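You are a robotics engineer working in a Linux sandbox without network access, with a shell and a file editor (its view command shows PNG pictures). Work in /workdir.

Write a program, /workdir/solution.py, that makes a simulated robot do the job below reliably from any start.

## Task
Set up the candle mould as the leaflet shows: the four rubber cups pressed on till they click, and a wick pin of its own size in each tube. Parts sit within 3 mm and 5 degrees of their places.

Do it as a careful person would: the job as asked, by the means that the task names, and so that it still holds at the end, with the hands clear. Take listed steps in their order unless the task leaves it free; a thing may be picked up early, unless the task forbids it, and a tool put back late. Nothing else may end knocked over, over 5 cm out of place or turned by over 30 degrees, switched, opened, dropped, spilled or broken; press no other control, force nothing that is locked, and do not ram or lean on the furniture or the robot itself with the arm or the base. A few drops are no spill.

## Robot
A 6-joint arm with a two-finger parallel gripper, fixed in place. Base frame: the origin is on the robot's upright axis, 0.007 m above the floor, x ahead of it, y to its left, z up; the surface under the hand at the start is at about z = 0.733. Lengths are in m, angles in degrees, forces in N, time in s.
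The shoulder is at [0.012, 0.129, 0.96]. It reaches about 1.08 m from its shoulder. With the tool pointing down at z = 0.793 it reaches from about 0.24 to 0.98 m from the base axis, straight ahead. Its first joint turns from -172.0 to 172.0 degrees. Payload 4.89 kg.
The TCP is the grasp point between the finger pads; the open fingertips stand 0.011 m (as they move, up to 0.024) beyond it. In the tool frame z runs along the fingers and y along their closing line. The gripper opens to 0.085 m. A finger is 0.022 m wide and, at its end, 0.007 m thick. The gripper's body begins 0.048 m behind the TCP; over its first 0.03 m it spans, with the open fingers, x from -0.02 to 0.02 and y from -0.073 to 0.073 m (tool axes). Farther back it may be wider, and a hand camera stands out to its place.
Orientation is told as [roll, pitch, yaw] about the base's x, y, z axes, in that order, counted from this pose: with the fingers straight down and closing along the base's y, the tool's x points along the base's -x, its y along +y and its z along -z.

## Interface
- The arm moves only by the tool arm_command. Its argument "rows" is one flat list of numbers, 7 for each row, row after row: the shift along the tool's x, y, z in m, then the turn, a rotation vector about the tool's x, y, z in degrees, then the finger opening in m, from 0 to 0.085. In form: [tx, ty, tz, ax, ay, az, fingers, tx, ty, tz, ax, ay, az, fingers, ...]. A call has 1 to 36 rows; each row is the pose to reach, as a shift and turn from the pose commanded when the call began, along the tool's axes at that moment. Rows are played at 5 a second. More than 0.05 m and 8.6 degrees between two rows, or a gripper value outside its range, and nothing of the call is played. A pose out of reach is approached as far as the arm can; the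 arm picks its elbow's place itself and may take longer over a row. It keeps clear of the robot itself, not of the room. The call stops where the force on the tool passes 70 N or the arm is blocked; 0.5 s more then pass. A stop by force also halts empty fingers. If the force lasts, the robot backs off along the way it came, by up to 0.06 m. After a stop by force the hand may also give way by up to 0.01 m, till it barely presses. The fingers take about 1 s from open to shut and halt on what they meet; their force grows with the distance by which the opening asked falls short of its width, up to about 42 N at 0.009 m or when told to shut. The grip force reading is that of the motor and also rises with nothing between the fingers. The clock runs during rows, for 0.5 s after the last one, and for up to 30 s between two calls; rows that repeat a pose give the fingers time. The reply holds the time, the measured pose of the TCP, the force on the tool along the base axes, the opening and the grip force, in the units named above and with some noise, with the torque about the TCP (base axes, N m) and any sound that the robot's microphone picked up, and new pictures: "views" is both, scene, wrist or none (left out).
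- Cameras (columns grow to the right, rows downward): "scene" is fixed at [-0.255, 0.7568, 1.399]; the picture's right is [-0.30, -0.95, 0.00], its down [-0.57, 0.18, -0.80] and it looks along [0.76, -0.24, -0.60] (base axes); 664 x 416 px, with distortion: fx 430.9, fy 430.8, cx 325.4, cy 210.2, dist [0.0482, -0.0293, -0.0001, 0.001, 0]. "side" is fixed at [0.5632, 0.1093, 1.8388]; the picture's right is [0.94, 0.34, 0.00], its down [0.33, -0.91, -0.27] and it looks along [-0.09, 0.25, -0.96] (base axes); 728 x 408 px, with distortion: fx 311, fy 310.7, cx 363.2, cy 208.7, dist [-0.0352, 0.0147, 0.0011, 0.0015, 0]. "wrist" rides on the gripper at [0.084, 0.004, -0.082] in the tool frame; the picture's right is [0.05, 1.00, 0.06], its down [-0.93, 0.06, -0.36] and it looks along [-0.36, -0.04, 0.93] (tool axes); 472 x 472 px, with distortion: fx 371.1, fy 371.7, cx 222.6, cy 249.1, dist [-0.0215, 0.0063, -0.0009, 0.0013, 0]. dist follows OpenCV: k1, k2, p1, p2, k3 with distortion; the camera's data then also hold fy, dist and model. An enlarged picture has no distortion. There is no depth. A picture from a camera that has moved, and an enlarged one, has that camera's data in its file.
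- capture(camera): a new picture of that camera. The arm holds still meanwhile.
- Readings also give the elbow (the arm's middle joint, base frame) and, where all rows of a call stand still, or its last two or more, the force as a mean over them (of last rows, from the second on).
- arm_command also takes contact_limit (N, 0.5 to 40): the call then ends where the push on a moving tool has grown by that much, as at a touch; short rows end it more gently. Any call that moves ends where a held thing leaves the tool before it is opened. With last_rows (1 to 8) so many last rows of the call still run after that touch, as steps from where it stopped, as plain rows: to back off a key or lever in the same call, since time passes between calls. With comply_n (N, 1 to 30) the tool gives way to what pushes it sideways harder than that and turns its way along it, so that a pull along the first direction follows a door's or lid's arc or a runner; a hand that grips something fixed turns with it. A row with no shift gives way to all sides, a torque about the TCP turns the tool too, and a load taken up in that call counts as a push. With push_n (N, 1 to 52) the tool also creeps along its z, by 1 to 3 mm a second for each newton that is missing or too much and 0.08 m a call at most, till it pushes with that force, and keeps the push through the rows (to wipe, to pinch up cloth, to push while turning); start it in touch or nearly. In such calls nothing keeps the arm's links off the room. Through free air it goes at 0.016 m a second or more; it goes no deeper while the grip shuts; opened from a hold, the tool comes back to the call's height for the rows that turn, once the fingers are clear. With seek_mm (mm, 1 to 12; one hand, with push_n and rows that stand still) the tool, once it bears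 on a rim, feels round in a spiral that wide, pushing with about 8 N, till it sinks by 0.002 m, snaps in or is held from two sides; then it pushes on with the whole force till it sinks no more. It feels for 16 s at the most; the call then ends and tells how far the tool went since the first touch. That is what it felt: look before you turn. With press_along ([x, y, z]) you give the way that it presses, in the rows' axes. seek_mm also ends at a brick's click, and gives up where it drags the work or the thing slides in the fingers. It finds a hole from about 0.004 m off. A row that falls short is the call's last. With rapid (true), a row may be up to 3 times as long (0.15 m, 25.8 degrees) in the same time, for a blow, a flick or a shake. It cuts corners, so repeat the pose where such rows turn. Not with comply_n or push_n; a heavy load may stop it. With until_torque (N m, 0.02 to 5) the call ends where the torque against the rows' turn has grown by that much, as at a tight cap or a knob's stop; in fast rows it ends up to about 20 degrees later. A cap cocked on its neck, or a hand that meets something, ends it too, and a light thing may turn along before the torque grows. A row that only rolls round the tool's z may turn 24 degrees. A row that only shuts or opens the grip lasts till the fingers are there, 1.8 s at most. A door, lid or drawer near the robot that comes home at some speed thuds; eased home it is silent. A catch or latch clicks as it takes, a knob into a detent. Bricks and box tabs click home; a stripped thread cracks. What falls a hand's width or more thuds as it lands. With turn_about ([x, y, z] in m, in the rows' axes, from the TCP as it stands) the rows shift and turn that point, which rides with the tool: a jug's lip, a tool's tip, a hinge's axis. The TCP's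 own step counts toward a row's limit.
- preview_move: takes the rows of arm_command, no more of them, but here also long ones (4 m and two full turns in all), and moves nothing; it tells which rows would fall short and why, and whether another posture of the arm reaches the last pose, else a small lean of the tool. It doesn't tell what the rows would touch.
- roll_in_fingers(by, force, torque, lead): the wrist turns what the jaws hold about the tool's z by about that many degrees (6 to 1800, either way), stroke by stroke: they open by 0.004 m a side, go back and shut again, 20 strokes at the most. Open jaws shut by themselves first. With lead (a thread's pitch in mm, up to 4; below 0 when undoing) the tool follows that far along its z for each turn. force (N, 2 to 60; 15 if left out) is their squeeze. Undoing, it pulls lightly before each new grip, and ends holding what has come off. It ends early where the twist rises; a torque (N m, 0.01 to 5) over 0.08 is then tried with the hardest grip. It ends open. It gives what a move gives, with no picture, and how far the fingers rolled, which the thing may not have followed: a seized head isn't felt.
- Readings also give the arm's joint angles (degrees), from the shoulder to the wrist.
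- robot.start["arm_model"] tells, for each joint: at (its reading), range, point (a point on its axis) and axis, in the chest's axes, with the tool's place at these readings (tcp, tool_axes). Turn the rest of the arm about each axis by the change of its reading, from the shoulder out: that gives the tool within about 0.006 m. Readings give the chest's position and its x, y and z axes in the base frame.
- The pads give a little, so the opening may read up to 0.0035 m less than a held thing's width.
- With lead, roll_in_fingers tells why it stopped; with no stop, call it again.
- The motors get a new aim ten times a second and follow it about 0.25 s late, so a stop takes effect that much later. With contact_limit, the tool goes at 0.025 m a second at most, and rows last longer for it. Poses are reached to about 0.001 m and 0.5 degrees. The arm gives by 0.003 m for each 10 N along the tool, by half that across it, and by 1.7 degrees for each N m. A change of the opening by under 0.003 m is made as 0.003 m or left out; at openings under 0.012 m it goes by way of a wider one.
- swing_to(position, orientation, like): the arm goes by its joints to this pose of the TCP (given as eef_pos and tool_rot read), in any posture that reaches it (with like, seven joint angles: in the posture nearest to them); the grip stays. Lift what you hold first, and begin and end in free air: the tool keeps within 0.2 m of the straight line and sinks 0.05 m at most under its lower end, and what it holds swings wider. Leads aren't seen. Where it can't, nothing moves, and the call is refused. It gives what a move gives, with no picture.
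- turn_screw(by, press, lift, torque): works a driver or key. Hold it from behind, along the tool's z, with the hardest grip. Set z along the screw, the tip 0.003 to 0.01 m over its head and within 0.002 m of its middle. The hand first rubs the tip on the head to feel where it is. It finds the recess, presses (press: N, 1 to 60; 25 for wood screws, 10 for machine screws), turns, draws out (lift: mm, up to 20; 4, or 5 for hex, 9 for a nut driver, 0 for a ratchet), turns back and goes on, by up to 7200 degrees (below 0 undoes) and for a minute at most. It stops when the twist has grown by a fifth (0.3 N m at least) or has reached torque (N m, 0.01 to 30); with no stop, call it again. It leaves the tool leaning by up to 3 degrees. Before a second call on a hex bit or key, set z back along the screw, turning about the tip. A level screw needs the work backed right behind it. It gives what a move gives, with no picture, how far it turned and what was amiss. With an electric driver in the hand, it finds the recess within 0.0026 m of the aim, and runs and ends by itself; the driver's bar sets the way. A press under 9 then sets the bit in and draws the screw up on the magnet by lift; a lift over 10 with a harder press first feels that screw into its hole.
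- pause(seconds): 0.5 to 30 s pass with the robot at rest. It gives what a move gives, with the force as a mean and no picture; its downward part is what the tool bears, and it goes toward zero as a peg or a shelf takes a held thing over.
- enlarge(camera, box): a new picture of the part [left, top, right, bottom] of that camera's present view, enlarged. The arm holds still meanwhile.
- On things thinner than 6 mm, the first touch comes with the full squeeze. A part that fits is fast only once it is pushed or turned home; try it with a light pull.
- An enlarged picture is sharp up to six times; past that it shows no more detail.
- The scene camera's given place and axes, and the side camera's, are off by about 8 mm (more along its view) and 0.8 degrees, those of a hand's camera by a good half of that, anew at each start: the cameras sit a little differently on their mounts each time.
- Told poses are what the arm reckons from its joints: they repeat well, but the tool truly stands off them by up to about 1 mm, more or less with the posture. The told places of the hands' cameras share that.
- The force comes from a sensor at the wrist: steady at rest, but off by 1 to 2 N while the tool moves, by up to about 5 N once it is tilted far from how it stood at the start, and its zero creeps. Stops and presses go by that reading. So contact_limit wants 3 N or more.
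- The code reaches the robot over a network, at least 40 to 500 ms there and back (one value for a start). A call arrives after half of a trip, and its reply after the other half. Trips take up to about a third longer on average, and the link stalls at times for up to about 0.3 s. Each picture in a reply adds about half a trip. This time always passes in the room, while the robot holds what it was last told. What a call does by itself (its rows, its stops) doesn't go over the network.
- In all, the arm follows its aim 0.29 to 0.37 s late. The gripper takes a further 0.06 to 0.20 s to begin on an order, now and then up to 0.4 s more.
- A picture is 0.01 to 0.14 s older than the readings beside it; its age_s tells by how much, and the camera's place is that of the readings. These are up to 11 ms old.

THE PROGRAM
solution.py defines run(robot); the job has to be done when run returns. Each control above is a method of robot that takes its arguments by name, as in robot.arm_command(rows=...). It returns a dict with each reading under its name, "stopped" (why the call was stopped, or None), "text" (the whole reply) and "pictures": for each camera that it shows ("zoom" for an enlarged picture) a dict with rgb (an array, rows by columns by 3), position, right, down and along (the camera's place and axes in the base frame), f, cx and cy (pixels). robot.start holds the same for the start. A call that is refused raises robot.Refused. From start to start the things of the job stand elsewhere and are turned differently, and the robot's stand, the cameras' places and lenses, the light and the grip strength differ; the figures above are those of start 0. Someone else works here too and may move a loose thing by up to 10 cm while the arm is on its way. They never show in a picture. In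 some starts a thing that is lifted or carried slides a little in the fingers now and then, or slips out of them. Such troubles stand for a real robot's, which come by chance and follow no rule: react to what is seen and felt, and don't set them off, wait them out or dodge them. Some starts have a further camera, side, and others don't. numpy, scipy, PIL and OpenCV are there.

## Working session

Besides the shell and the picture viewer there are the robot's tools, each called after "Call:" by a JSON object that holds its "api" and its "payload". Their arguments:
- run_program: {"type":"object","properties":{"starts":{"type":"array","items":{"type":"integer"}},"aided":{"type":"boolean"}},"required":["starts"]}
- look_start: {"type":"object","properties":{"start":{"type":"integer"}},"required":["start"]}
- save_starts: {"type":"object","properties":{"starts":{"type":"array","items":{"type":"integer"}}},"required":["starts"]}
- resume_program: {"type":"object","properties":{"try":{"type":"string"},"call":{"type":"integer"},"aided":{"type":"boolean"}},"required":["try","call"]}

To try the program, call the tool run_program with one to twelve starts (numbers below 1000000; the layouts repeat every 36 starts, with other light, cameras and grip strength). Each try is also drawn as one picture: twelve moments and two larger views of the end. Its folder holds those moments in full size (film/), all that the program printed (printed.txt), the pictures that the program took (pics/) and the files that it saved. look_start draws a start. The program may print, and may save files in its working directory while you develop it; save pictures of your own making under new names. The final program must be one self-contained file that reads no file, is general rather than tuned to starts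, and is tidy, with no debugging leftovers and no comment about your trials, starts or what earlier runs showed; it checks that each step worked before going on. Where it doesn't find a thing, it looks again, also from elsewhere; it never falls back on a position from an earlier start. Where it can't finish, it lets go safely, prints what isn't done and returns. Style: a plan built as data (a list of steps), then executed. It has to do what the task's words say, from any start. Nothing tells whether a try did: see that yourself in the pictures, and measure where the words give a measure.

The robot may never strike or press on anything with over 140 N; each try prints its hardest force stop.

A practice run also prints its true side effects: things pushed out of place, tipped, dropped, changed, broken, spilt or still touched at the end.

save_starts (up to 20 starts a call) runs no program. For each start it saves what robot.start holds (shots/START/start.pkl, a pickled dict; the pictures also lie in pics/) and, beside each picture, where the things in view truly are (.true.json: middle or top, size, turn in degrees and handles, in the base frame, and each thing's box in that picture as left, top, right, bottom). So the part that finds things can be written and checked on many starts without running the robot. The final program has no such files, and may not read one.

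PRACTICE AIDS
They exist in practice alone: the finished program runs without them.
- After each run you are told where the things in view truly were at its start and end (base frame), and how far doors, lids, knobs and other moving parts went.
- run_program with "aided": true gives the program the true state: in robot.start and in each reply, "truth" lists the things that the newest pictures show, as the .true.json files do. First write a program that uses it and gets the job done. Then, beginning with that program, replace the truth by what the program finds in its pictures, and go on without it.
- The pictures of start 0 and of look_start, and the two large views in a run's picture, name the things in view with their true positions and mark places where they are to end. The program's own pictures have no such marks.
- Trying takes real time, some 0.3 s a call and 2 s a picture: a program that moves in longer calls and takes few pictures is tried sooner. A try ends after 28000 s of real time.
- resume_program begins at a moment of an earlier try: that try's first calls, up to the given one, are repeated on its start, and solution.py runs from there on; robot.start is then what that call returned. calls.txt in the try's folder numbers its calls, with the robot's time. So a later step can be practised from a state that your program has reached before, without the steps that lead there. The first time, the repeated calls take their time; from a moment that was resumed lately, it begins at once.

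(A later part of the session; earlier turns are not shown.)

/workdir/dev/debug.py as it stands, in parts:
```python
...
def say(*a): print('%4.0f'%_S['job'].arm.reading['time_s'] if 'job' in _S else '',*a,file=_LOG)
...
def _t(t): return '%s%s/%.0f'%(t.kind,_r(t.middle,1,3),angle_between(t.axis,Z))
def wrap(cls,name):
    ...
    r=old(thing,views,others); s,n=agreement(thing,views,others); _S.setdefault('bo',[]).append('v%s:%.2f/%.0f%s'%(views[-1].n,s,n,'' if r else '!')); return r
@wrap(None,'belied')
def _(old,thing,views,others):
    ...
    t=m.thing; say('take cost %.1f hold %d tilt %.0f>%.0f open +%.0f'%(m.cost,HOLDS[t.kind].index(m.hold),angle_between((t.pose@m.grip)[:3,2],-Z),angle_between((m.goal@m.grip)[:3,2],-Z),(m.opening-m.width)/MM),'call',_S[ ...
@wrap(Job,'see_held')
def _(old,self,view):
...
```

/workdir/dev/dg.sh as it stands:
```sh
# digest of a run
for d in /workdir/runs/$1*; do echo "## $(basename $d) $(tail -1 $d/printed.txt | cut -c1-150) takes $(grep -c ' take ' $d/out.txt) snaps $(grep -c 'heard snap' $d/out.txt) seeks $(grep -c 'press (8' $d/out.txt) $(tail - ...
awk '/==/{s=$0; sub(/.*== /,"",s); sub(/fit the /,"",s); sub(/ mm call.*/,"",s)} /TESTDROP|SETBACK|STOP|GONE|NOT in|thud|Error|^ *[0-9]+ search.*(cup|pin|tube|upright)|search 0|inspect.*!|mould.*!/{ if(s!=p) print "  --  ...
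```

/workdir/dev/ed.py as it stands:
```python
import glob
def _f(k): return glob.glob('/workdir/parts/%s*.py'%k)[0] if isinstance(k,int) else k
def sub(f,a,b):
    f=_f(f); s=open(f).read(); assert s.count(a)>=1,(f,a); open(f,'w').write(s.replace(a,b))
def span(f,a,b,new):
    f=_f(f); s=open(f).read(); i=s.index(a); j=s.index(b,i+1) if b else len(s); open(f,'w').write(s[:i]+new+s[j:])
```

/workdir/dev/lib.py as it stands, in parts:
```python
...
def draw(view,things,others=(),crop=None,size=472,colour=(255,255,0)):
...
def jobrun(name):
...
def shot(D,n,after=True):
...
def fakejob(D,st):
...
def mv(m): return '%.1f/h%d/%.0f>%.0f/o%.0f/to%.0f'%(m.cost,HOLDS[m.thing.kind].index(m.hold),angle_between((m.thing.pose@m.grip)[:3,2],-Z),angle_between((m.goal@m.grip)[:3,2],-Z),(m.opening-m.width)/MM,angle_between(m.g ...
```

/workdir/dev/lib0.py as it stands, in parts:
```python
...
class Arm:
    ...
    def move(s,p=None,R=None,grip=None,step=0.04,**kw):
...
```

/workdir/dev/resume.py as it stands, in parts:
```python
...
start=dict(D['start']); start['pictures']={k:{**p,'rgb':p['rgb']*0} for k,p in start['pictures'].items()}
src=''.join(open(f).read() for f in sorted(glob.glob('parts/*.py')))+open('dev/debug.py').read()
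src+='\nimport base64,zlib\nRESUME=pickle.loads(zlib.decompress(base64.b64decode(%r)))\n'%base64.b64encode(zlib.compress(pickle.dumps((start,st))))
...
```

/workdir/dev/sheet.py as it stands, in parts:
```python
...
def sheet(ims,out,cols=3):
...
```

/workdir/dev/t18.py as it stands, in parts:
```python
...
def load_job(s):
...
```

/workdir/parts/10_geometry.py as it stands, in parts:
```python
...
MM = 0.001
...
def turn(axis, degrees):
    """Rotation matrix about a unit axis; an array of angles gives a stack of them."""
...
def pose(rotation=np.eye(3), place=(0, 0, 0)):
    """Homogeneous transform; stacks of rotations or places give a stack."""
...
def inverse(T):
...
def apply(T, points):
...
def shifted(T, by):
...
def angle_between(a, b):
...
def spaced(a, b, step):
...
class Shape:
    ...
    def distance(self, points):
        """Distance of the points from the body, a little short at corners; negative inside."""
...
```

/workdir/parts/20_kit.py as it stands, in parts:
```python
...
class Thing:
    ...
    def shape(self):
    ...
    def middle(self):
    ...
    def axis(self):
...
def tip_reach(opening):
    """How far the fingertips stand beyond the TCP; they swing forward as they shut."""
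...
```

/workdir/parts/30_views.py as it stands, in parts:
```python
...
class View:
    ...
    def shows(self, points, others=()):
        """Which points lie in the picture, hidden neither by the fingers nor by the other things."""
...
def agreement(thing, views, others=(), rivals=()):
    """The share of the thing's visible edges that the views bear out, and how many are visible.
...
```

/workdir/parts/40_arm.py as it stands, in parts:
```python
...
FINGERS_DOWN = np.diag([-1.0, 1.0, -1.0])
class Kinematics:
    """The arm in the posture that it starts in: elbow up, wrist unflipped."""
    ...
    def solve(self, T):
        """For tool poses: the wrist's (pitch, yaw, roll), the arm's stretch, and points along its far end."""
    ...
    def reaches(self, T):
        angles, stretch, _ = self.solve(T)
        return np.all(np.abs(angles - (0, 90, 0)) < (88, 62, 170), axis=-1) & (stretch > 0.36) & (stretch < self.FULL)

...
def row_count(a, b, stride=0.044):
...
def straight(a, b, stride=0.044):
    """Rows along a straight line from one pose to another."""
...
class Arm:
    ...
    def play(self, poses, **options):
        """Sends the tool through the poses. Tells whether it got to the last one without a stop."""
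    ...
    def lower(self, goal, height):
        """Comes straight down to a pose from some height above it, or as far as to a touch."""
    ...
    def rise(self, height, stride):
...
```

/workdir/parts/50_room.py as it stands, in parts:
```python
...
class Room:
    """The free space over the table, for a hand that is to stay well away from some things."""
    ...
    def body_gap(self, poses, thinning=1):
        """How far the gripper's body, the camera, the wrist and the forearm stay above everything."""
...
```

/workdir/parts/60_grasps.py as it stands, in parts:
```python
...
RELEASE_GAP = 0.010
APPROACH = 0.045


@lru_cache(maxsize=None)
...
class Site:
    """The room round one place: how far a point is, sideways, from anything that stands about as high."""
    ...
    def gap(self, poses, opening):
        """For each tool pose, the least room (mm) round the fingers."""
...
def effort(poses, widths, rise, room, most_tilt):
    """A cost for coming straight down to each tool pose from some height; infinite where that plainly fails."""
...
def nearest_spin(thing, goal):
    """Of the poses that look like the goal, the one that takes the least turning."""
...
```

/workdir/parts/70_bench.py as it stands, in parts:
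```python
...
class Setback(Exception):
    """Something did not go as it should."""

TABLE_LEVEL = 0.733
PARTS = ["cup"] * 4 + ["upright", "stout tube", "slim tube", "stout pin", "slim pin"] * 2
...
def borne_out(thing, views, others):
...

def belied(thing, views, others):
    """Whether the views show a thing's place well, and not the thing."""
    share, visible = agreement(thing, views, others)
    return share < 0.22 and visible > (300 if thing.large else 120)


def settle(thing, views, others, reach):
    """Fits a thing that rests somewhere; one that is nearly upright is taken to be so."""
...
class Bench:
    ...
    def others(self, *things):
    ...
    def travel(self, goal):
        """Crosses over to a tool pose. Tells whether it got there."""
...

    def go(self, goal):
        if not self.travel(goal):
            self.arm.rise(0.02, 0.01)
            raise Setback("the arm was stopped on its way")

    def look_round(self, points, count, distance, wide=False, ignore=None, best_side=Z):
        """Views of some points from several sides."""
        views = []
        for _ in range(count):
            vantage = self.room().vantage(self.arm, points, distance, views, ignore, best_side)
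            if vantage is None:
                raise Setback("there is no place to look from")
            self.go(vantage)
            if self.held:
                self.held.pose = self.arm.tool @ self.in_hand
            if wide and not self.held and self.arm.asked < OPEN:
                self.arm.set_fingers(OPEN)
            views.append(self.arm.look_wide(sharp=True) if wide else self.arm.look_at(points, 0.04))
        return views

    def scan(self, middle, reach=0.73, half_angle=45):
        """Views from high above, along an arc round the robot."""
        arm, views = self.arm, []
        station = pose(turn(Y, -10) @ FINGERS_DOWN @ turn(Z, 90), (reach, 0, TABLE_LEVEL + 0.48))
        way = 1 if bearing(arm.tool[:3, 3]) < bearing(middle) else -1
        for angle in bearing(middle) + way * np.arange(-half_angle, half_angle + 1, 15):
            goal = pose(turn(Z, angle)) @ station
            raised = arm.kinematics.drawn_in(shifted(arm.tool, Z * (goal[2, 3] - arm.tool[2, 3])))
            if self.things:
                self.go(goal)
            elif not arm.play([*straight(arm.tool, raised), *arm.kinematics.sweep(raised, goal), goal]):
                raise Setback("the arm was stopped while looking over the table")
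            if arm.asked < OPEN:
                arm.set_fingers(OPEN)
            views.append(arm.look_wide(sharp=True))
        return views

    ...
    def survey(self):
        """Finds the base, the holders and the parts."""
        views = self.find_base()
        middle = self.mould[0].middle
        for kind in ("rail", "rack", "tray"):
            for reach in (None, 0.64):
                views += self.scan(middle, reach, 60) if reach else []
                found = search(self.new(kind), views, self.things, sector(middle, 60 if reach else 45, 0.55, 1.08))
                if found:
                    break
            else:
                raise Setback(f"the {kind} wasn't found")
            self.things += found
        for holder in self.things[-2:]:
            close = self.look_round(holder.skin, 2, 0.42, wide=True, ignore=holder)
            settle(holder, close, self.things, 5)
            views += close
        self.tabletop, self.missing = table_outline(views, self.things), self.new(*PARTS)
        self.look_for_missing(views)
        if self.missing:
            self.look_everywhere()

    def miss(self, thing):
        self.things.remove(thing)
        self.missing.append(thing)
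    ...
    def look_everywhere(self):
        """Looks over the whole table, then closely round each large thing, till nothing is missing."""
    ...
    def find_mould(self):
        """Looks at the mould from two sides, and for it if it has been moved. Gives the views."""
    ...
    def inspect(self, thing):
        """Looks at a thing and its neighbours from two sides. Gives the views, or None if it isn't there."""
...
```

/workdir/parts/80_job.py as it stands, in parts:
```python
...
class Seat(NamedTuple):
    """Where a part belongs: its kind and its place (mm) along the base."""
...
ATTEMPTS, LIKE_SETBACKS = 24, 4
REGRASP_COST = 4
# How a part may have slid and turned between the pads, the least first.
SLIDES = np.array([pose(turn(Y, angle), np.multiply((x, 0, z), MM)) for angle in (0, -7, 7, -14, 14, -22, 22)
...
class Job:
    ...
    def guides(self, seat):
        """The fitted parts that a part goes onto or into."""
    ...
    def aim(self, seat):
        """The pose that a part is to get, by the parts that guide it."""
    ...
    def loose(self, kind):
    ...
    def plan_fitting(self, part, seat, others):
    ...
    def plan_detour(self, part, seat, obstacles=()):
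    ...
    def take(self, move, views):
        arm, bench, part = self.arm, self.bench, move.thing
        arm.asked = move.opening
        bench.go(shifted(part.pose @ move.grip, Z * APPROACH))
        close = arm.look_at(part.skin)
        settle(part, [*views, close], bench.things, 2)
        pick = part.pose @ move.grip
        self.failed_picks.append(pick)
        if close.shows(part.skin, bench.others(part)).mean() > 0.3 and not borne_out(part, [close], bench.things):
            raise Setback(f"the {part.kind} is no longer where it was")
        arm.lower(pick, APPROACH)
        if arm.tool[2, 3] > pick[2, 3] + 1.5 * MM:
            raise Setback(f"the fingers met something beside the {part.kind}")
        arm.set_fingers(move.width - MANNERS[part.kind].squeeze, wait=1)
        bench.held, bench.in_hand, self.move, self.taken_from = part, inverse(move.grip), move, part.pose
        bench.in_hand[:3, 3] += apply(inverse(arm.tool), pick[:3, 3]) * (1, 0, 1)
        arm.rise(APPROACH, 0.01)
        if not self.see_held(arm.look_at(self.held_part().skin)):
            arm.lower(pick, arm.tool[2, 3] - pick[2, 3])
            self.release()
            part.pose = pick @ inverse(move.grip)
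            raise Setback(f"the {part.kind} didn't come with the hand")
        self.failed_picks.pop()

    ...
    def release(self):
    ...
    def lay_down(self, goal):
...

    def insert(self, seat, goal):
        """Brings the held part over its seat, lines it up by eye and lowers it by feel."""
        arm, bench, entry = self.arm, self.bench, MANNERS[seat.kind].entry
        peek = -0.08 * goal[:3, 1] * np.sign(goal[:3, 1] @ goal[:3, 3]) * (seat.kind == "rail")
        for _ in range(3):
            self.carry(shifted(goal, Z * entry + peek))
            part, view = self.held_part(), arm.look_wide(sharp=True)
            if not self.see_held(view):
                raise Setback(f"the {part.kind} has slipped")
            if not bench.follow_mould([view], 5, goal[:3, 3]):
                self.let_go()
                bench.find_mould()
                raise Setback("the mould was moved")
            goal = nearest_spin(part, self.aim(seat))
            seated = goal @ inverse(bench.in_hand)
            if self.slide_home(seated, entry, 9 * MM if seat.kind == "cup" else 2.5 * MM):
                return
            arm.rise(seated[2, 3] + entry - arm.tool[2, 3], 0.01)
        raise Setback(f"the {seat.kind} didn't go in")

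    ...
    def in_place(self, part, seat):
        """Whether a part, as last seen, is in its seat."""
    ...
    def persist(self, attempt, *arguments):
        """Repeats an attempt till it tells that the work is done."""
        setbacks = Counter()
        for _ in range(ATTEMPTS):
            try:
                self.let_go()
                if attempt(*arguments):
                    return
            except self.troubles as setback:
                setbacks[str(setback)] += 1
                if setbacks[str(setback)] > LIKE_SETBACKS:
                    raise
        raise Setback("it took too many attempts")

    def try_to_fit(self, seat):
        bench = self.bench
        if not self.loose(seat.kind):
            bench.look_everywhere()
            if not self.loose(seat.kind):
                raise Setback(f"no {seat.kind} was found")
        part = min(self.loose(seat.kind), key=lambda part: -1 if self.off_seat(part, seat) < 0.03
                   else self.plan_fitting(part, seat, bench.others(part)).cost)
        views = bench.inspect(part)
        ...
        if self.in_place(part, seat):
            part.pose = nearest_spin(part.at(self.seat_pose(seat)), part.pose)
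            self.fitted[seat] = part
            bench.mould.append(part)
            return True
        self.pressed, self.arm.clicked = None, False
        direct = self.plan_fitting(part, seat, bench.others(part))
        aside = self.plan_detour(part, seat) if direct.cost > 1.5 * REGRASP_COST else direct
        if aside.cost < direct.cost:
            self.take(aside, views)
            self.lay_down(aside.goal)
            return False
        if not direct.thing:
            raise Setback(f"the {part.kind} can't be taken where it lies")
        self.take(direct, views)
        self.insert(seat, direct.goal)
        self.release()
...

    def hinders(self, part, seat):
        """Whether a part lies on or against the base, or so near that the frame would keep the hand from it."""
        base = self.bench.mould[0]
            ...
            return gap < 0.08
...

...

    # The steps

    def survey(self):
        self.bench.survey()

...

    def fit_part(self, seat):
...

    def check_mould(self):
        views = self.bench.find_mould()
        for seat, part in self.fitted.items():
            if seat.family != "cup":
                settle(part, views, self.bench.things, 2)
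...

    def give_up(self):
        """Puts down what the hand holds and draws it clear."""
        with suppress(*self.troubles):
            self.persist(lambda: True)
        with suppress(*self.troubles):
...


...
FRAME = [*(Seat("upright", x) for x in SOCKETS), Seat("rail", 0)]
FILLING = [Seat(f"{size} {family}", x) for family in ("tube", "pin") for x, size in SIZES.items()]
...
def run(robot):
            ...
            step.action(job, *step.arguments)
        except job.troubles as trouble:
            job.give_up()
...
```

View /workdir/v/x.png

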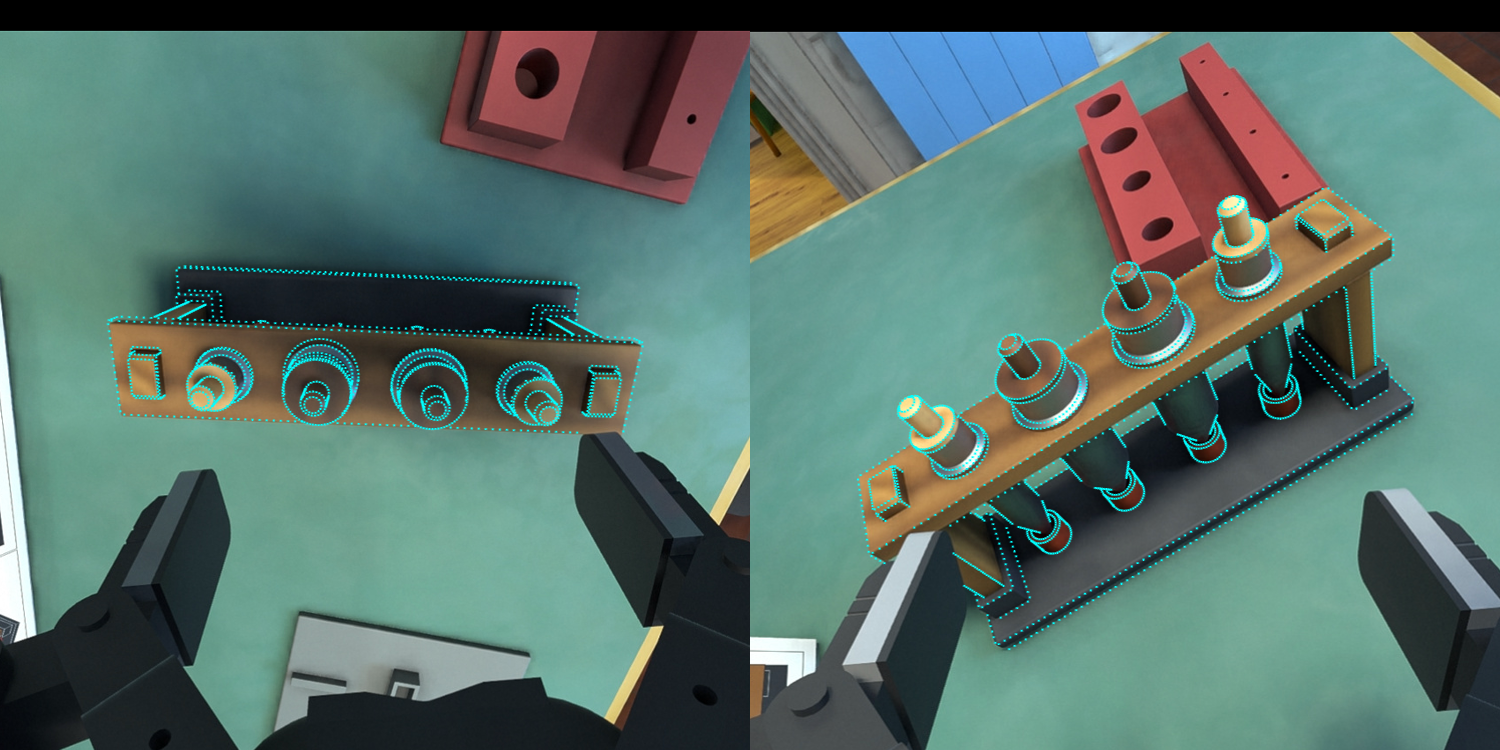

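```bash
cd /workdir && cat > /tmp/e.py <<'EOF'
exec(open('dev/ed.py').read())
sub(70,'''def belied(thing''','''def in_doubt(thing, views, others):
    """Whether the views show enough of a thing's place to tell, and don't bear the thing out."""
    share, visible = agreement(thing, views, others)
    return share < 0.42 and visible > 40


def belied(thing''')
sub(70,'''    def go(self, goal):
        if not self.travel(goal):''','''    def go(self, goal, slack=0):
        """Goes to a tool pose, or to within some rows of it."""
        if not self.travel(goal) and row_count(self.arm.tool, goal) > slack:''')
sub(70,'''            self.go(vantage)''','''            self.go(vantage, slack=1)''')
sub(70,'''                self.go(goal)
''','''                self.go(goal, slack=1)
''')
sub(70,'''        if self.missing:
            self.look_everywhere()

    def miss''','''        if self.missing:
            self.look_everywhere()
        return True

    def miss''')
sub(40,'(88, 62, 170)','(88, 54, 170)')
sub(80,'''        arm.asked = move.opening
        bench.go(shifted(part.pose @ move.grip, Z * APPROACH))''','''        arm.asked = move.opening
        self.failed_picks.append(part.pose @ move.grip)
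        bench.go(shifted(part.pose @ move.grip, Z * APPROACH))''')
sub(80,'''        self.failed_picks.append(pick)
        if close.shows(part.skin, bench.others(part)).mean() > 0.3 and not borne_out(part, [close], bench.things):''','''        if in_doubt(part, [close], bench.things):''')
sub(80,'''                raise Setback("the mould was moved")
''','''                raise Setback("the mould was moved")
            if seat.family == "pin" and in_doubt(self.guides(seat)[0], [view], bench.things):
                self.fit_anew(Seat(seat.kind.replace("pin", "tube"), seat.x))
                raise Setback("a tube was out of its seat")
''')
sub(80,'''    # The steps
''','''    def fit_anew(self, seat):
        self.bench.mould.remove(self.fitted.pop(seat))
        self.fit_part(seat)

    def try_to_check(self):
        """Looks over the finished mould, and closely at what seems amiss. A pin that is amiss is fitted anew."""
        bench, views = self.bench, self.bench.find_mould()
        for seat in FRAME + FILLING:
            part = self.fitted[seat]
            settle(part, views, bench.things, 2)
            if in_doubt(part, views, bench.things) or not self.in_place(part, seat):
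                if seat.family == "pin":
                    self.fit_anew(seat)
                elif not (bench.inspect(part) and self.in_place(part, seat)):
                    raise Setback(f"a {seat.kind} doesn't show in its place")
        return True

    # The steps
''')
span(80,'''    def check_mould(self):''','''    def give_up''','''    def check_mould(self):
        self.persist(self.try_to_check)

''')
sub(80,'''        self.bench.survey()''','''        self.persist(self.bench.survey)''')
span(80,'''            except self.troubles as setback:''','''    def try_to_fit''','''            except self.troubles as setback:
                setbacks[str(setback)] += 1
                if setbacks[str(setback)] > LIKE_SETBACKS:
                    raise DeadEnd(setback) from setback
        raise DeadEnd("it took too many attempts")

''')
sub(70,'''TABLE_LEVEL = 0.733''','''class DeadEnd(Exception):
    """A step has failed too often to go on."""


TABLE_LEVEL = 0.733''')
sub(80,'''        with suppress(*self.troubles):
            self.persist(lambda: True)''','''        with suppress(DeadEnd):
            self.persist(lambda: True)''')
sub(80,'''except job.troubles as trouble:''','''except DeadEnd as trouble:''')
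sub('dev/debug.py','''@wrap(None,'belied')''','''@wrap(None,'in_doubt')
def _(old,thing,views,others):
    r=old(thing,views,others)
    if r: say('  DOUBT',_t(thing),'v%d:%.2f/%.0f'%(views[-1].n,*agreement(thing,views,others)))
    return r
@wrap(None,'belied')''')
sub('dev/dg.sh','GONE|','GONE|DOUBT|')
EOF
python /tmp/e.py; cat dev/t18.py | head -40; time python dev/t18.py "[1,4,21,36,38,39,41,42,43,44,45,46]" 2>&1 | cut -c1-260 | tail -30
```

```text
# offline: play the plans through, on surveyed scenes; optional random falls
exec(open('dev/lib.py').read())
rng=np.random.default_rng(1)
def load_job(s):
    if s.isdigit() and int(s)<52:
        st,V,T=scene(s)
        class R: start=st; Refused=KeyError
        job=Job(R); b=job.bench; b.kit=T[0].kit; b.things=T; b.mould=[T[0]]; V=[v for n,v in V]
    else:
        D=jobrun(s); job=fakejob(D,D['states'][1][1]); b=job.bench; V=[]
        for d in D['shots'][:14]:
            v=View.__new__(View); v.__dict__.update(d,rgb=cv2.imdecode(d['jpg'],1),mount=job.arm.mount,_tones={}); V.append(v)
    b.tabletop=table_outline(V,[t for t in b.things if t.large]); return job
if __name__=='__main__':
  for s in sys.argv[1].split(','):
    job=load_job(s); b=job.bench; out=[]; t0=time.time(); seats={q.kind:q for q in FILLING}; FALL=eval(sys.argv[2]) if len(sys.argv)>2 else {}
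    for _ in range(0 if FALL else 2):
      for p in [p for k in seats for p in job.loose(k)]:
        if job.hinders(p,seats[p.kind]):
            m=job.plan_detour(p,seats[p.kind]); out.append('clear %s %s;'%(p.kind,mv(m)))
            if m.thing: p.pose=m.goal
    for seat in SEATS[:7 if FALL else 99]:
        if not job.loose(seat.kind): continue
        p=min(job.loose(seat.kind),key=lambda p:job.plan_fitting(p,seat,b.others(p)).cost); txt=[]; worst=0
        if seat.kind in FALL:
            for _ in range(500):
                u=rng.uniform(); spot=np.r_[(p.middle*u+b.mould[0].middle*(1-u))[:2]+rng.normal(0,.06,2),b.kit.level]
                q=p.at(turned(resting_poses(p,spot,rng.choice(FALL[seat.kind]))[0],turn(Z,rng.uniform(0,360)),spot))
                h=Relief(b.others(p),b.kit.level,.002).under(q.skin)
                if np.ptp(h)<.001 and cv2.pointPolygonTest(b.tabletop,tuple(spot[:2]),True)>.03: p.pose=shifted(q.pose,Z*(h[0]-b.kit.level)); break
        for hop in range(5):
            d=job.plan_fitting(p,seat,b.others(p)); a=job.plan_detour(p,seat) if d.cost>1.5*REGRASP_COST else d; m=a if a.cost<d.cost else d
            txt.append('[%.0f]'%angle_between(p.axis,Z)+mv(m)); worst=max(worst,m.cost)
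            if m is d: break
            p.pose=m.goal
        if worst>10 or len(txt)>2: out.append(seat.kind+' '+' '.join(txt)+';')
        p.pose=job.seat_pose(seat); job.fitted[seat]=p; b.mould.append(p)
    print(s,'%.0fs'%(time.time()-t0),*out,flush=True)
Traceback (most recent call last):
  File "/workdir/dev/t18.py", line 16, in <module>
    job=load_job(s); b=job.bench; out=[]; t0=time.time(); seats={q.kind:q for q in FILLING}; FALL=eval(sys.argv[2]) if len(sys.argv)>2 else {}
  File "/workdir/dev/t18.py", line 10, in load_job
    D=jobrun(s); job=fakejob(D,D['states'][1][1]); b=job.bench; V=[]
  File "<string>", line 40, in jobrun
IndexError: list index out of range
real	0m0.434s
user	0m0.397s
sys	0m0.040s
```

```bash
cd /workdir && (python dev/t18.py 1,4,21,36,38,39,41,42,43,44,45,46,62,63 > /tmp/o1 2>&1 & python dev/t18.py 47,48,49,50,51,53,54,55,56,58,59,60,61,64,65 > /tmp/o2 2>&1; wait); cat /tmp/o1 /tmp/o2 | cut -c1-220
```

```text
1 20s clear slim tube 9.9/h5/14>10/o10/to86;
4 37s stout tube [86]10.9/h4/34>34/o22/to86 [86]3.2/h0/46>40/o22/to0; slim tube [86]12.3/h5/14>10/o10/to86 [86]2.7/h0/36>50/o22/to0; slim pin [109]12.0/h3/6>47/o32/to75 [75]2.4/h0/25>50/o32/to0;
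21 56s slim tube [90]10.6/h4/0>4/o6/to86 [86]3.7/h0/46>40/o22/to0; slim pin [138]14.4/h1/8>20/o22/to110 [110]8.9/h1/20>15/o22/to75 [75]3.5/h0/18>60/o32/to0;
36 12s clear slim pin 8.0/h1/30>5/o22/to75; slim tube [85]10.1/h5/14>10/o10/to86 [86]2.6/h0/36>50/o22/to0;
38 13s clear slim pin 8.0/h1/20>15/o32/to75; slim tube [87]10.9/h5/11>10/o10/to86 [86]3.7/h0/46>40/o22/to0; slim pin [109]11.6/h3/16>36/o22/to75 [75]2.5/h0/25>50/o32/to0;
39 12s
41 14s
42 19s
43 24s slim tube [86]10.8/h5/10>10/o10/to86 [86]3.7/h0/46>40/o22/to0; slim pin [110]10.8/h3/24>36/o32/to75 [75]2.5/h0/25>50/o32/to0;
44 13s slim pin [112]14.6/h3/6>57/o14/to75 [75]2.5/h0/25>50/o32/to0;
45 18s
46 15s
62 12s
63 12s
47 19s
48 13s
49 35s slim tube [87]12.2/h5/11>10/o10/to86 [86]2.7/h0/36>50/o22/to0; slim pin [111]12.0/h2/32>5/o9/to75 [75]2.4/h0/25>50/o32/to0;
50 18s
51 28s upright [90]NONE; slim pin [110]14.6/h3/27>57/o22/to75 [75]2.4/h0/25>50/o32/to0;
53 12s
54 18s stout pin [68]NONE; slim pin [110]10.2/h1/22>15/o9/to75 [75]2.5/h0/25>50/o32/to0;
55 14s clear slim tube 7.5/h3/3>4/o22/to86;
56 16s clear slim pin 10.1/h2/30>5/o32/to75;
58 20s
59 27s slim pin [110]16.5/h2/32>5/o4/to75 [75]2.5/h0/25>50/o32/to0;
60 25s slim tube [87]10.6/h5/31>10/o10/to86 [86]2.7/h0/36>50/o22/to0;
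61 8s
64 13s slim tube [86]10.1/h5/10>10/o10/to86 [86]3.0/h0/36>50/o22/to0;
65 20s clear slim tube 6.9/h1/4>4/o22/to86; slim pin [110]11.8/h3/7>40/o32/to75 [75]2.7/h0/15>60/o32/to0;
```

```bash
cd /workdir && cat > /tmp/a.py <<'EOF'
__name__='x'
exec(open('dev/t18.py').read())
for s,k in (('54','stout pin'),('51','upright')):
    job=load_job(s); print(s,[(p.middle.round(3),round(angle_between(p.axis,Z))) for p in job.loose(k)])
EOF
python /tmp/a.py; grep -E "stout pin" runs/019_start54/out.txt | cut -c1-150
```

```text
54 [(array([0.869, 0.368, 0.757]), 68), (array([0.728, 0.39 , 0.764]), 68)]
51 [(array([0.252, 0.832, 0.799]), 0), (array([0.283, 1.145, 0.748]), 90)]
  58 search 14/14 24s stout pin[0.728 0.39 0.764]/68:0.30
 721 == fit the stout pin at -29 mm call 405
 730 inspect stout pin[0.869 0.367 0.757]/68 [0 -0.2 0.1] v109:0.71/176 v110:0.74/186 
 767 inspect stout pin[0.47 0.579 0.863]/0 [0.3 0.2 -0.2] v114:0.78/136 v115:0.81/116 
 767   in_place stout pin -29 [-1.1 0.3 -0.2][0 0 0]  
 767 == fit the stout pin at +29 mm call 429
 775 inspect stout pin[0.728 0.39 0.765]/68 [-0.1 -0.2 0.3] v116:0.75/177 v117:0.71/164 
 812 inspect stout pin[0.305 0.575 0.757]/68 [0.4 -0.1 -0.2] v121:0.80/179 v122:0.77/174 
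 848 inspect stout pin[0.452 0.528 0.863]/0 [0.2 1.2 -0.2] v126:0.80/139 v127:0.84/111 
 848   in_place stout pin 29 [-1.4 1.1 -0.2][0 0 0]  
 995   in_place stout pin -29 [-1 0 -0.3][0 0 0] v153:0.80/255 
 995   in_place stout pin 29 [-1.2 0.8 -0.2][0 0 0] v153:0.80/265 
```

```bash
cd /workdir && grep -A8 "^ 775 inspect" runs/019_start54/out.txt | cut -c1-150; cat > /tmp/a.py <<'EOF'
__name__='x'
exec(open('dev/t18.py').read())
D=jobrun('54'); ims=[]
for n in (116,117,118,119):
    v,T=shot(D,n); ims.append(draw(v,T,T,size=370))
sheet(ims,'v/x.png',4)
for st in (D['states'][1][1],D['shots'][118]['state']):
  for lim in (54,62):
    def reaches(self,T):
        angles, stretch, _ = self.solve(T)
        return np.all(np.abs(angles - (0, 90, 0)) < (88, lim, 170), axis=-1) & (stretch > 0.36) & (stretch < self.FULL)
    Kinematics.reaches=reaches
    job=fakejob(D,st); b=job.bench; p=min(job.loose('stout pin'),key=lambda p:p.middle[0]); seat=Seat('stout pin',29)
    a=job.plan_detour(p,seat); print(lim,p.middle.round(4),mv(job.plan_fitting(p,seat,b.others(p))),mv(a), job.arm.kinematics.solve(p.pose@a.grip)[0].round() if a.thing else '')
EOF
python /tmp/a.py
```

```text
 775 inspect stout pin[0.728 0.39 0.765]/68 [-0.1 -0.2 0.3] v116:0.75/177 v117:0.71/164 
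 775 take cost 17.0 hold 3 tilt 14>17 open +9 call 433
 791   lower short -0.6 
 795   held [0.2 0.3] -0.1 w-0.3/18N v118:0.84/122 v119:0.88/137 
 800   held [-0.3 -0.2] -0.0 w-0.3/18N v120:0.83/136 
 804   lower short 0.8 touch
 812 inspect stout pin[0.305 0.575 0.757]/68 [0.4 -0.1 -0.2] v121:0.80/179 v122:0.77/174 
 812 take cost 2.4 hold 0 tilt 38>30 open +32 call 448
 822   lower short -0.0 
54 [0.7283 0.3903 0.7643] NONE NONE 
62 [0.7283 0.3903 0.7643] NONE NONE 
54 [0.7282 0.3901 0.7646] NONE 23.5/h3/14>17/o9/to69 [ 11.  81. -51.]
62 [0.7282 0.3901 0.7646] NONE 23.5/h3/14>17/o9/to69 [ 11.  81. -51.]
```

View /workdir/v/x.png

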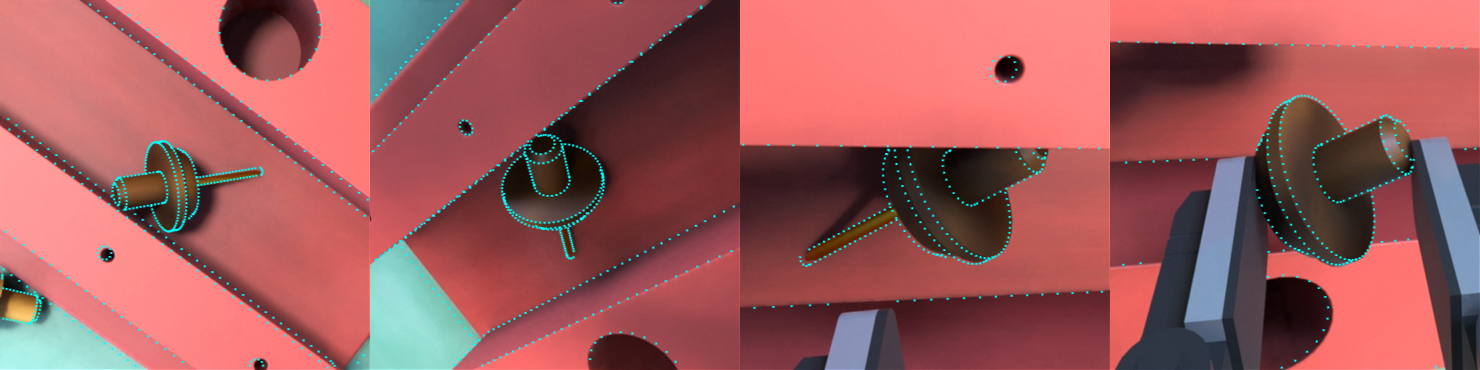

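```bash
cd /workdir && cat > /tmp/e.py <<'EOF'
exec(open('dev/ed.py').read())
s=open('parts/60_grasps.py').read().rstrip('\n')+'''


def plan_nudge(thing, others, kinematics):
    """The two tool poses between which the shut fingers push a thing toward more room, or None."""
    skin, floor = thing.skin[::3] - thing.middle * (1, 1, 0), thing.skin[:, 2].min()
    walls = np.vstack([other.skin for other in others])
    walls = cKDTree(walls[walls[:, 2] > floor + 4 * MM, :2] - thing.middle[:2])
    starts, ways, costs = [], [], []
    for heading in turn(Z, np.arange(0, 360, 15)):
        along, aside, _ = (skin @ heading).T
        gaps = walls.query(skin[:, :2] + heading[:2, 0] * NUDGE)[0]
        cramp = np.mean(0.08 / (np.minimum(gaps, 0.05) + 4 * MM))
        for lane, lean, yaw in product(spaced(aside.min(), aside.max(), 6 * MM), (0, 30), range(0, 360, 90)):
            R = heading @ turn(Y, -lean) @ FINGERS_DOWN @ turn(Z, yaw)
            tips = along[np.abs(aside - lane) < 0.013].min() - RUN_UP, lane, floor + (3.5 + lean / 5) * MM
            starts.append(pose(R, thing.middle * (1, 1, 0) + heading @ tips - R[:, 2] * tip_reach(SHUT)))
            ways.append(heading[:, 0] * (RUN_UP + NUDGE))
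            costs.append(cramp + abs(lane) / thing.shape.radius)
    starts, ways, room = np.array(starts), np.array(ways), Room(others, kinematics)
    ends, widths = shifted(starts, ways), np.full(len(starts), SHUT)
    costs = costs + np.maximum(*(effort(poses, widths, APPROACH, room, 64) for poses in (starts, ends)))
    around, between = Site(others + [thing], thing.middle), Site(others, thing.middle)
    for k in np.argsort(costs)[:np.sum(costs < np.inf)]:
        path = straight(starts[k], ends[k], 5 * MM)
        if min(*around.gap(starts[[k]], SHUT), *between.gap(path, SHUT)) > 1.4 and room.body_gap(path).min() > 0.006:
            return starts[k], ends[k]
    return None


'''
open('parts/60_grasps.py','w').write(s)
sub(60,'''APPROACH = 0.045
''','''APPROACH = 0.045
SHUT, RUN_UP, NUDGE = 0.002, 0.019, 0.014
''')
sub(80,'''    def insert(self, seat, goal):''','''    def nudge(self, part):
        """Pushes a part a little way with the fingertips, so that it can be taken."""
        arm, stroke = self.arm, plan_nudge(part, self.bench.others(part), self.arm.kinematics)
        self.failed_picks = []
        if not stroke:
            raise Setback(f"the {part.kind} can't be taken where it lies")
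        start, end = stroke
        arm.asked = SHUT
        self.bench.go(shifted(start, Z * APPROACH))
        if arm.lower(start, APPROACH):
            arm.play([*straight(start, end, 0.005), end], contact_limit=3)
            arm.play([*straight(arm.tool, start, 0.015), start])
        arm.rise(APPROACH, 0.015)

    def insert(self, seat, goal):''')
span(80,'''        if aside.cost < direct.cost:''','''    def hinders''','''        if min(aside.cost, direct.cost) > NUDGE_COST or len(self.failed_picks) > 2:
            self.nudge(part)
        elif aside.cost < direct.cost:
            self.take(aside, views)
            self.lay_down(aside.goal)
        else:
            self.take(direct, views)
            self.insert(seat, direct.goal)
            self.release()
            part.pose = nearest_spin(part, self.aim(seat))
        return False

''')
sub(80,'''        self.failed_picks.pop()''','''        self.failed_picks = []''')
sub(80,'REGRASP_COST = 4\n','REGRASP_COST, NUDGE_COST = 4, 100\n')
sub('dev/debug.py','''@wrap(Job,'see_held')''','''@wrap(Job,'nudge')
def _(old,self,t): say('NUDGE',_t(t),'call',_S['calls']); return old(self,t)
@wrap(Job,'see_held')''')
sub('dev/dg.sh','GONE|','GONE|NUDGE|')
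EOF
python /tmp/e.py; cat > /tmp/a.py <<'EOF'
__name__='x'
exec(open('dev/t18.py').read())
import resource
def show(job,p):
    t0=time.time(); r=plan_nudge(p,job.bench.others(p),job.arm.kinematics); rack=[t for t in job.bench.things if t.kind=='rack'][0]; R=rack.pose[:3,:3]
    print(p.kind,((p.middle-rack.pose[:3,3])@R/MM).round(),(p.axis@R).round(1),'%.1fs'%(time.time()-t0),r and (((r[0][:3,3]-p.middle)@R/MM).round(),((r[1]-r[0])[:3,3]@R/MM).round(),(r[0][:3,2]@R).round(1)))
for s in '54 4 21 44 59'.split():
    job=load_job(s); rack=[t for t in job.bench.things if t.kind=='rack'][0]
    for p in job.bench.things:
        if not p.large and rack.shape.distance(apply(inverse(rack.pose),[p.middle]))<.025 and angle_between(p.axis,Z)>30: show(job,p)
print(resource.getrusage(0).ru_maxrss/1e3)
EOF
python /tmp/a.py; cat dev/resume.py
```

```text
slim pin [-125.   96.   15.] [ 0.8  0.4 -0.4] 0.2s (array([-32., -30.,  13.]), array([21., 26., -0.]), array([-0., -0., -1.]))
slim pin [ -6. -90.  14.] [ 0.9  0.3 -0.3] 0.1s (array([-44.,  -1.,  13.]), array([ 30., -13.,   0.]), array([-0., -0., -1.]))
slim tube [-111.    4.   17.] [-1.  -0.1 -0. ] 0.2s (array([-41.,  31.,  14.]), array([-13., -30.,   0.]), array([-0., -0., -1.]))
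stout pin [38. -6. 19.] [-0.6 -0.7  0.4] 0.2s (array([29., -5., 16.]), array([-30.,  13.,  -0.]), array([-0., -0., -1.]))
slim pin [-9. -7. 23.] [ 0.9  0.2 -0.3] 0.2s (array([47., 11., 13.]), array([-32.,  -7.,   0.]), array([ 0., -0., -1.]))
slim tube [-90.   8.  20.] [ 1.  -0.1  0.1] 0.2s (array([-66.,  26.,  15.]), array([ 23., -24.,   0.]), array([ 0., -0., -1.]))
slim tube [-130.  -20.   19.] [-0.6 -0.8  0. ] 0.2s (array([-29., -70.,  15.]), array([-10.,  31.,  -1.]), array([-0., -0., -1.]))
slim pin [-129.  -70.   26.] [-0.7 -0.  -0.7] 0.2s (array([-39., -32.,   7.]), array([28., 18., -0.]), array([ 0.4,  0.3, -0.9]))
slim pin [18. -3. 23.] [0.1 0.9 0.5] 0.1s (array([31., 11., 12.]), array([-31., -10.,   0.]), array([-0., -0., -1.]))
slim pin [-19.  -9.  22.] [ 0.9 -0.1 -0.4] 0.2s (array([49.,  4., 13.]), array([-32.,   6.,  -0.]), array([ 0., -0., -1.]))
slim pin [-73.  -9.  22.] [ 0.9  0.1 -0.3] 0.1s (array([46., -5., 13.]), array([-33.,   5.,   0.]), array([-0., -0., -1.]))
301.784
# usage: resume.py run call [extra.py]  -> writes solution.py that goes on from the step that began at that call
exec(open('dev/lib.py').read())
import base64,zlib
D=jobrun(sys.argv[1]); call=int(sys.argv[2]); title,st=[(t,s) for t,s in D['states'] if s and s['calls']==call and t!='restore'][-1]
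start=dict(D['start']); start['pictures']={k:{**p,'rgb':p['rgb']*0} for k,p in start['pictures'].items()}
src=''.join(open(f).read() for f in sorted(glob.glob('parts/*.py')))+open('dev/debug.py').read()
src+='\nimport base64,zlib\nRESUME=pickle.loads(zlib.decompress(base64.b64decode(%r)))\n'%base64.b64encode(zlib.compress(pickle.dumps((start,st))))
src+='PLAN=PLAN[[s.title for s in PLAN].index(%r):]\n'%title
for f in sys.argv[3:]: src+=open(f).read() if f.endswith('.py') else f+'\n'
open('solution.py','w').write(src); print(title)
```

```bash
cd /workdir && cat > /tmp/e.py <<'EOF'
exec(open('dev/ed.py').read())
sub(80,'min(aside.cost, direct.cost) > NUDGE_COST or','not (aside.thing or direct.thing) or')
sub(80,'REGRASP_COST, NUDGE_COST = 4, 100\n','REGRASP_COST = 4\n')
EOF
python /tmp/e.py; cat > dev/nud.py <<'EOF'

_n=[0]
@wrap(Job,'take')
def _(old,self,m,views):
    if _n[0]<3 and len(self.fitted)==12:
        _n[0]+=1; say('would cost %.1f'%m.cost); self.nudge(m.thing); raise Setback('test %d'%_n[0])
    return old(self,m,views)
PLAN=PLAN[:1]
EOF
python dev/resume.py 019_start54 429 dev/nud.py
```

```text
fit the stout pin at +29 mm
```

Call:
{"api": "resume_program", "payload": {"try": "019_start54", "call": 429, "aided": true}}

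```text
start 54: the program ran to its end; ended at 991 s after 131 calls; force stops 0; side effects: none; picture: runs/022_start54/film.png
truly, at the start (base frame, m): candle mould base middle [0.46, 0.552, 0.761], turned -109.0 degrees; oak upright middle [0.124, 0.856, 0.805], turned 139.0 degrees; oak upright middle [0.246, 0.783, 0.805], turned 142.0 degrees; holed rail middle [0.24, 0.881, 0.767], turned -38.0 degrees; slim pewter tube middle [0.55, 0.389, 0.759], turned 152.0 degrees; slim wick pin middle [0.657, 0.568, 0.761], turned 82.0 degrees; stout pewter tube middle [0.68, 0.258, 0.799], turned 164.0 degrees; stout wick pin middle [0.869, 0.367, 0.757], turned -102.0 degrees; stout pewter tube middle [0.782, 0.215, 0.799], turned -51.0 degrees; stout wick pin middle [0.728, 0.39, 0.765], turned 69.0 degrees; slim pewter tube middle [0.614, 0.487, 0.764], turned -119.0 degrees; slim wick pin middle [0.643, 0.349, 0.761], turned 68.0 degrees; rubber cup middle [0.004, 0.828, 0.754], turned -29.0 degrees; rubber cup middle [0.112, 0.787, 0.761], turned -50.0 degrees; rubber cup middle [0.245, 0.648, 0.754], turned -120.0 degrees; rubber cup middle [0.291, 0.688, 0.754], turned 135.0 degrees
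truly, at the end (base frame, m): candle mould base middle [0.46, 0.552, 0.761], turned -109.0 degrees; oak upright middle [0.498, 0.66, 0.809], turned 160.0 degrees; oak upright middle [0.422, 0.444, 0.809], turned 161.0 degrees; holed rail middle [0.46, 0.552, 0.847], turned 71.0 degrees; slim pewter tube middle [0.485, 0.624, 0.819], turned 24.0 degrees; slim wick pin middle [0.657, 0.568, 0.761], turned 82.0 degrees; stout pewter tube middle [0.47, 0.578, 0.819], turned 14.0 degrees; stout wick pin middle [0.47, 0.579, 0.863], turned -93.0 degrees; stout pewter tube middle [0.452, 0.526, 0.819], turned -160.0 degrees; stout wick pin middle [0.452, 0.526, 0.863], turned 109.0 degrees; slim pewter tube middle [0.436, 0.481, 0.819], turned -155.0 degrees; slim wick pin middle [0.643, 0.349, 0.761], turned 68.0 degrees; rubber cup middle [0.435, 0.48, 0.765], turned 55.0 degrees; rubber cup middle [0.451, 0.526, 0.765], turned -4.0 degrees; rubber cup middle [0.485, 0.623, 0.765], turned 23.0 degrees; rubber cup middle [0.469, 0.577, 0.765], turned -129.0 degrees
The candle mould is set up.
```

```bash
cd /workdir && cut -c1-150 runs/022_start54/out.txt | grep -v "held\|mould"
```

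```text
   0 == restore call 0
 767 == fit the stout pin at +29 mm call 0
 776 inspect stout pin[0.728 0.39 0.765]/68 [-0.3 -0.2 0.7] v0:0.74/179 v1:0.77/185 true[0 0 0]/-0
 776 would cost 24.3
 776 NUDGE stout pin[0.728 0.39 0.765]/68 call 4
 798   lower short 0.2 
 803 SETBACK test 1  call 10
 808 inspect stout pin[0.725 0.388 0.765]/62 [-2.6 -2.2 -0.3] v2:0.08/150! true[0 26 0]/6
 819 search 1/1 3s v4-6 stout pin[0.726 0.414 0.765]/68:0.59
 829 inspect stout pin[0.725 0.414 0.765]/68 [-0.1 -0.3 0.2] v7:0.68/179 v8:0.72/167 true[0 0 0]/0
 829 would cost 7.0
 829 NUDGE stout pin[0.725 0.414 0.765]/68 call 34
 837   lower short 0.0 
 842 SETBACK test 2  call 39
 847 inspect stout pin[0.723 0.415 0.766]/69 [-2.4 0.7 0.8] v9:0.22/179! true[-5 3 -1]/-1
 863 search 1/1 3s v11-13 stout pin[0.718 0.418 0.765]/68:0.73
 874 inspect stout pin[0.718 0.418 0.765]/68 [-0.1 0.2 0.2] v14:0.78/180 v15:0.83/194 true[0 0 0]/0
 874 would cost 8.6
 874 NUDGE stout pin[0.718 0.418 0.765]/68 call 64
 881   lower short 0.2 
 886 SETBACK test 3  call 69
 891 inspect stout pin[0.719 0.42 0.758]/66 [0.8 2.4 -7.6] v16:0.07/125! true[5 -22 7]/2
 906 search 1/1 3s v18-20 stout pin[0.724 0.399 0.765]/68:0.51
 917 inspect stout pin[0.724 0.399 0.765]/68 [0.2 -0.3 -0.5] v21:0.77/179 v22:0.78/193 true[0 -1 0]/-0
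 917 take cost 10.9 hold 3 tilt 5>4 open +6 call 94
 930   lower short -0.3 
 950   lower short 0.9 touch
 958 inspect stout pin[0.349 0.65 0.758]/68 [-0.9 -0.5 0.3] v26:0.82/179 v27:0.78/185 true[1 0 -1]/-0
 958 take cost 2.4 hold 0 tilt 38>30 open +32 call 112
 965   lower short 0.3 
 982   lower short 1.8 touch
 991 inspect stout pin[0.452 0.527 0.863]/0 [-0.4 0.1 -0.3] v31:0.80/143 v32:0.85/126 true[0 -1 0]/0
 991   in_place stout pin 29 [-0.3 0.9 -0.3][0 0 0]  true[0 -1 0]/0
 991 END cpu 32 mem 355
```

```bash
cd /workdir && rm -rf runs/*/pics/* && cat parts/*.py dev/debug.py > solution.py && python -c "import solution"; cat > dev/judge.py <<'EOF'
# judges the end state from the truth lines of a run's folder, if they are there
import sys,glob,os
for d in sorted(glob.glob('runs/%s*'%sys.argv[1])): print(d,os.listdir(d))
EOF
python dev/judge.py 022
```

```text
runs/022_start54 ['film', 'calls.txt', 'solution.py', 'printed.txt', 'job.pkl', 'out.txt', 'pics', 'film.png']
```

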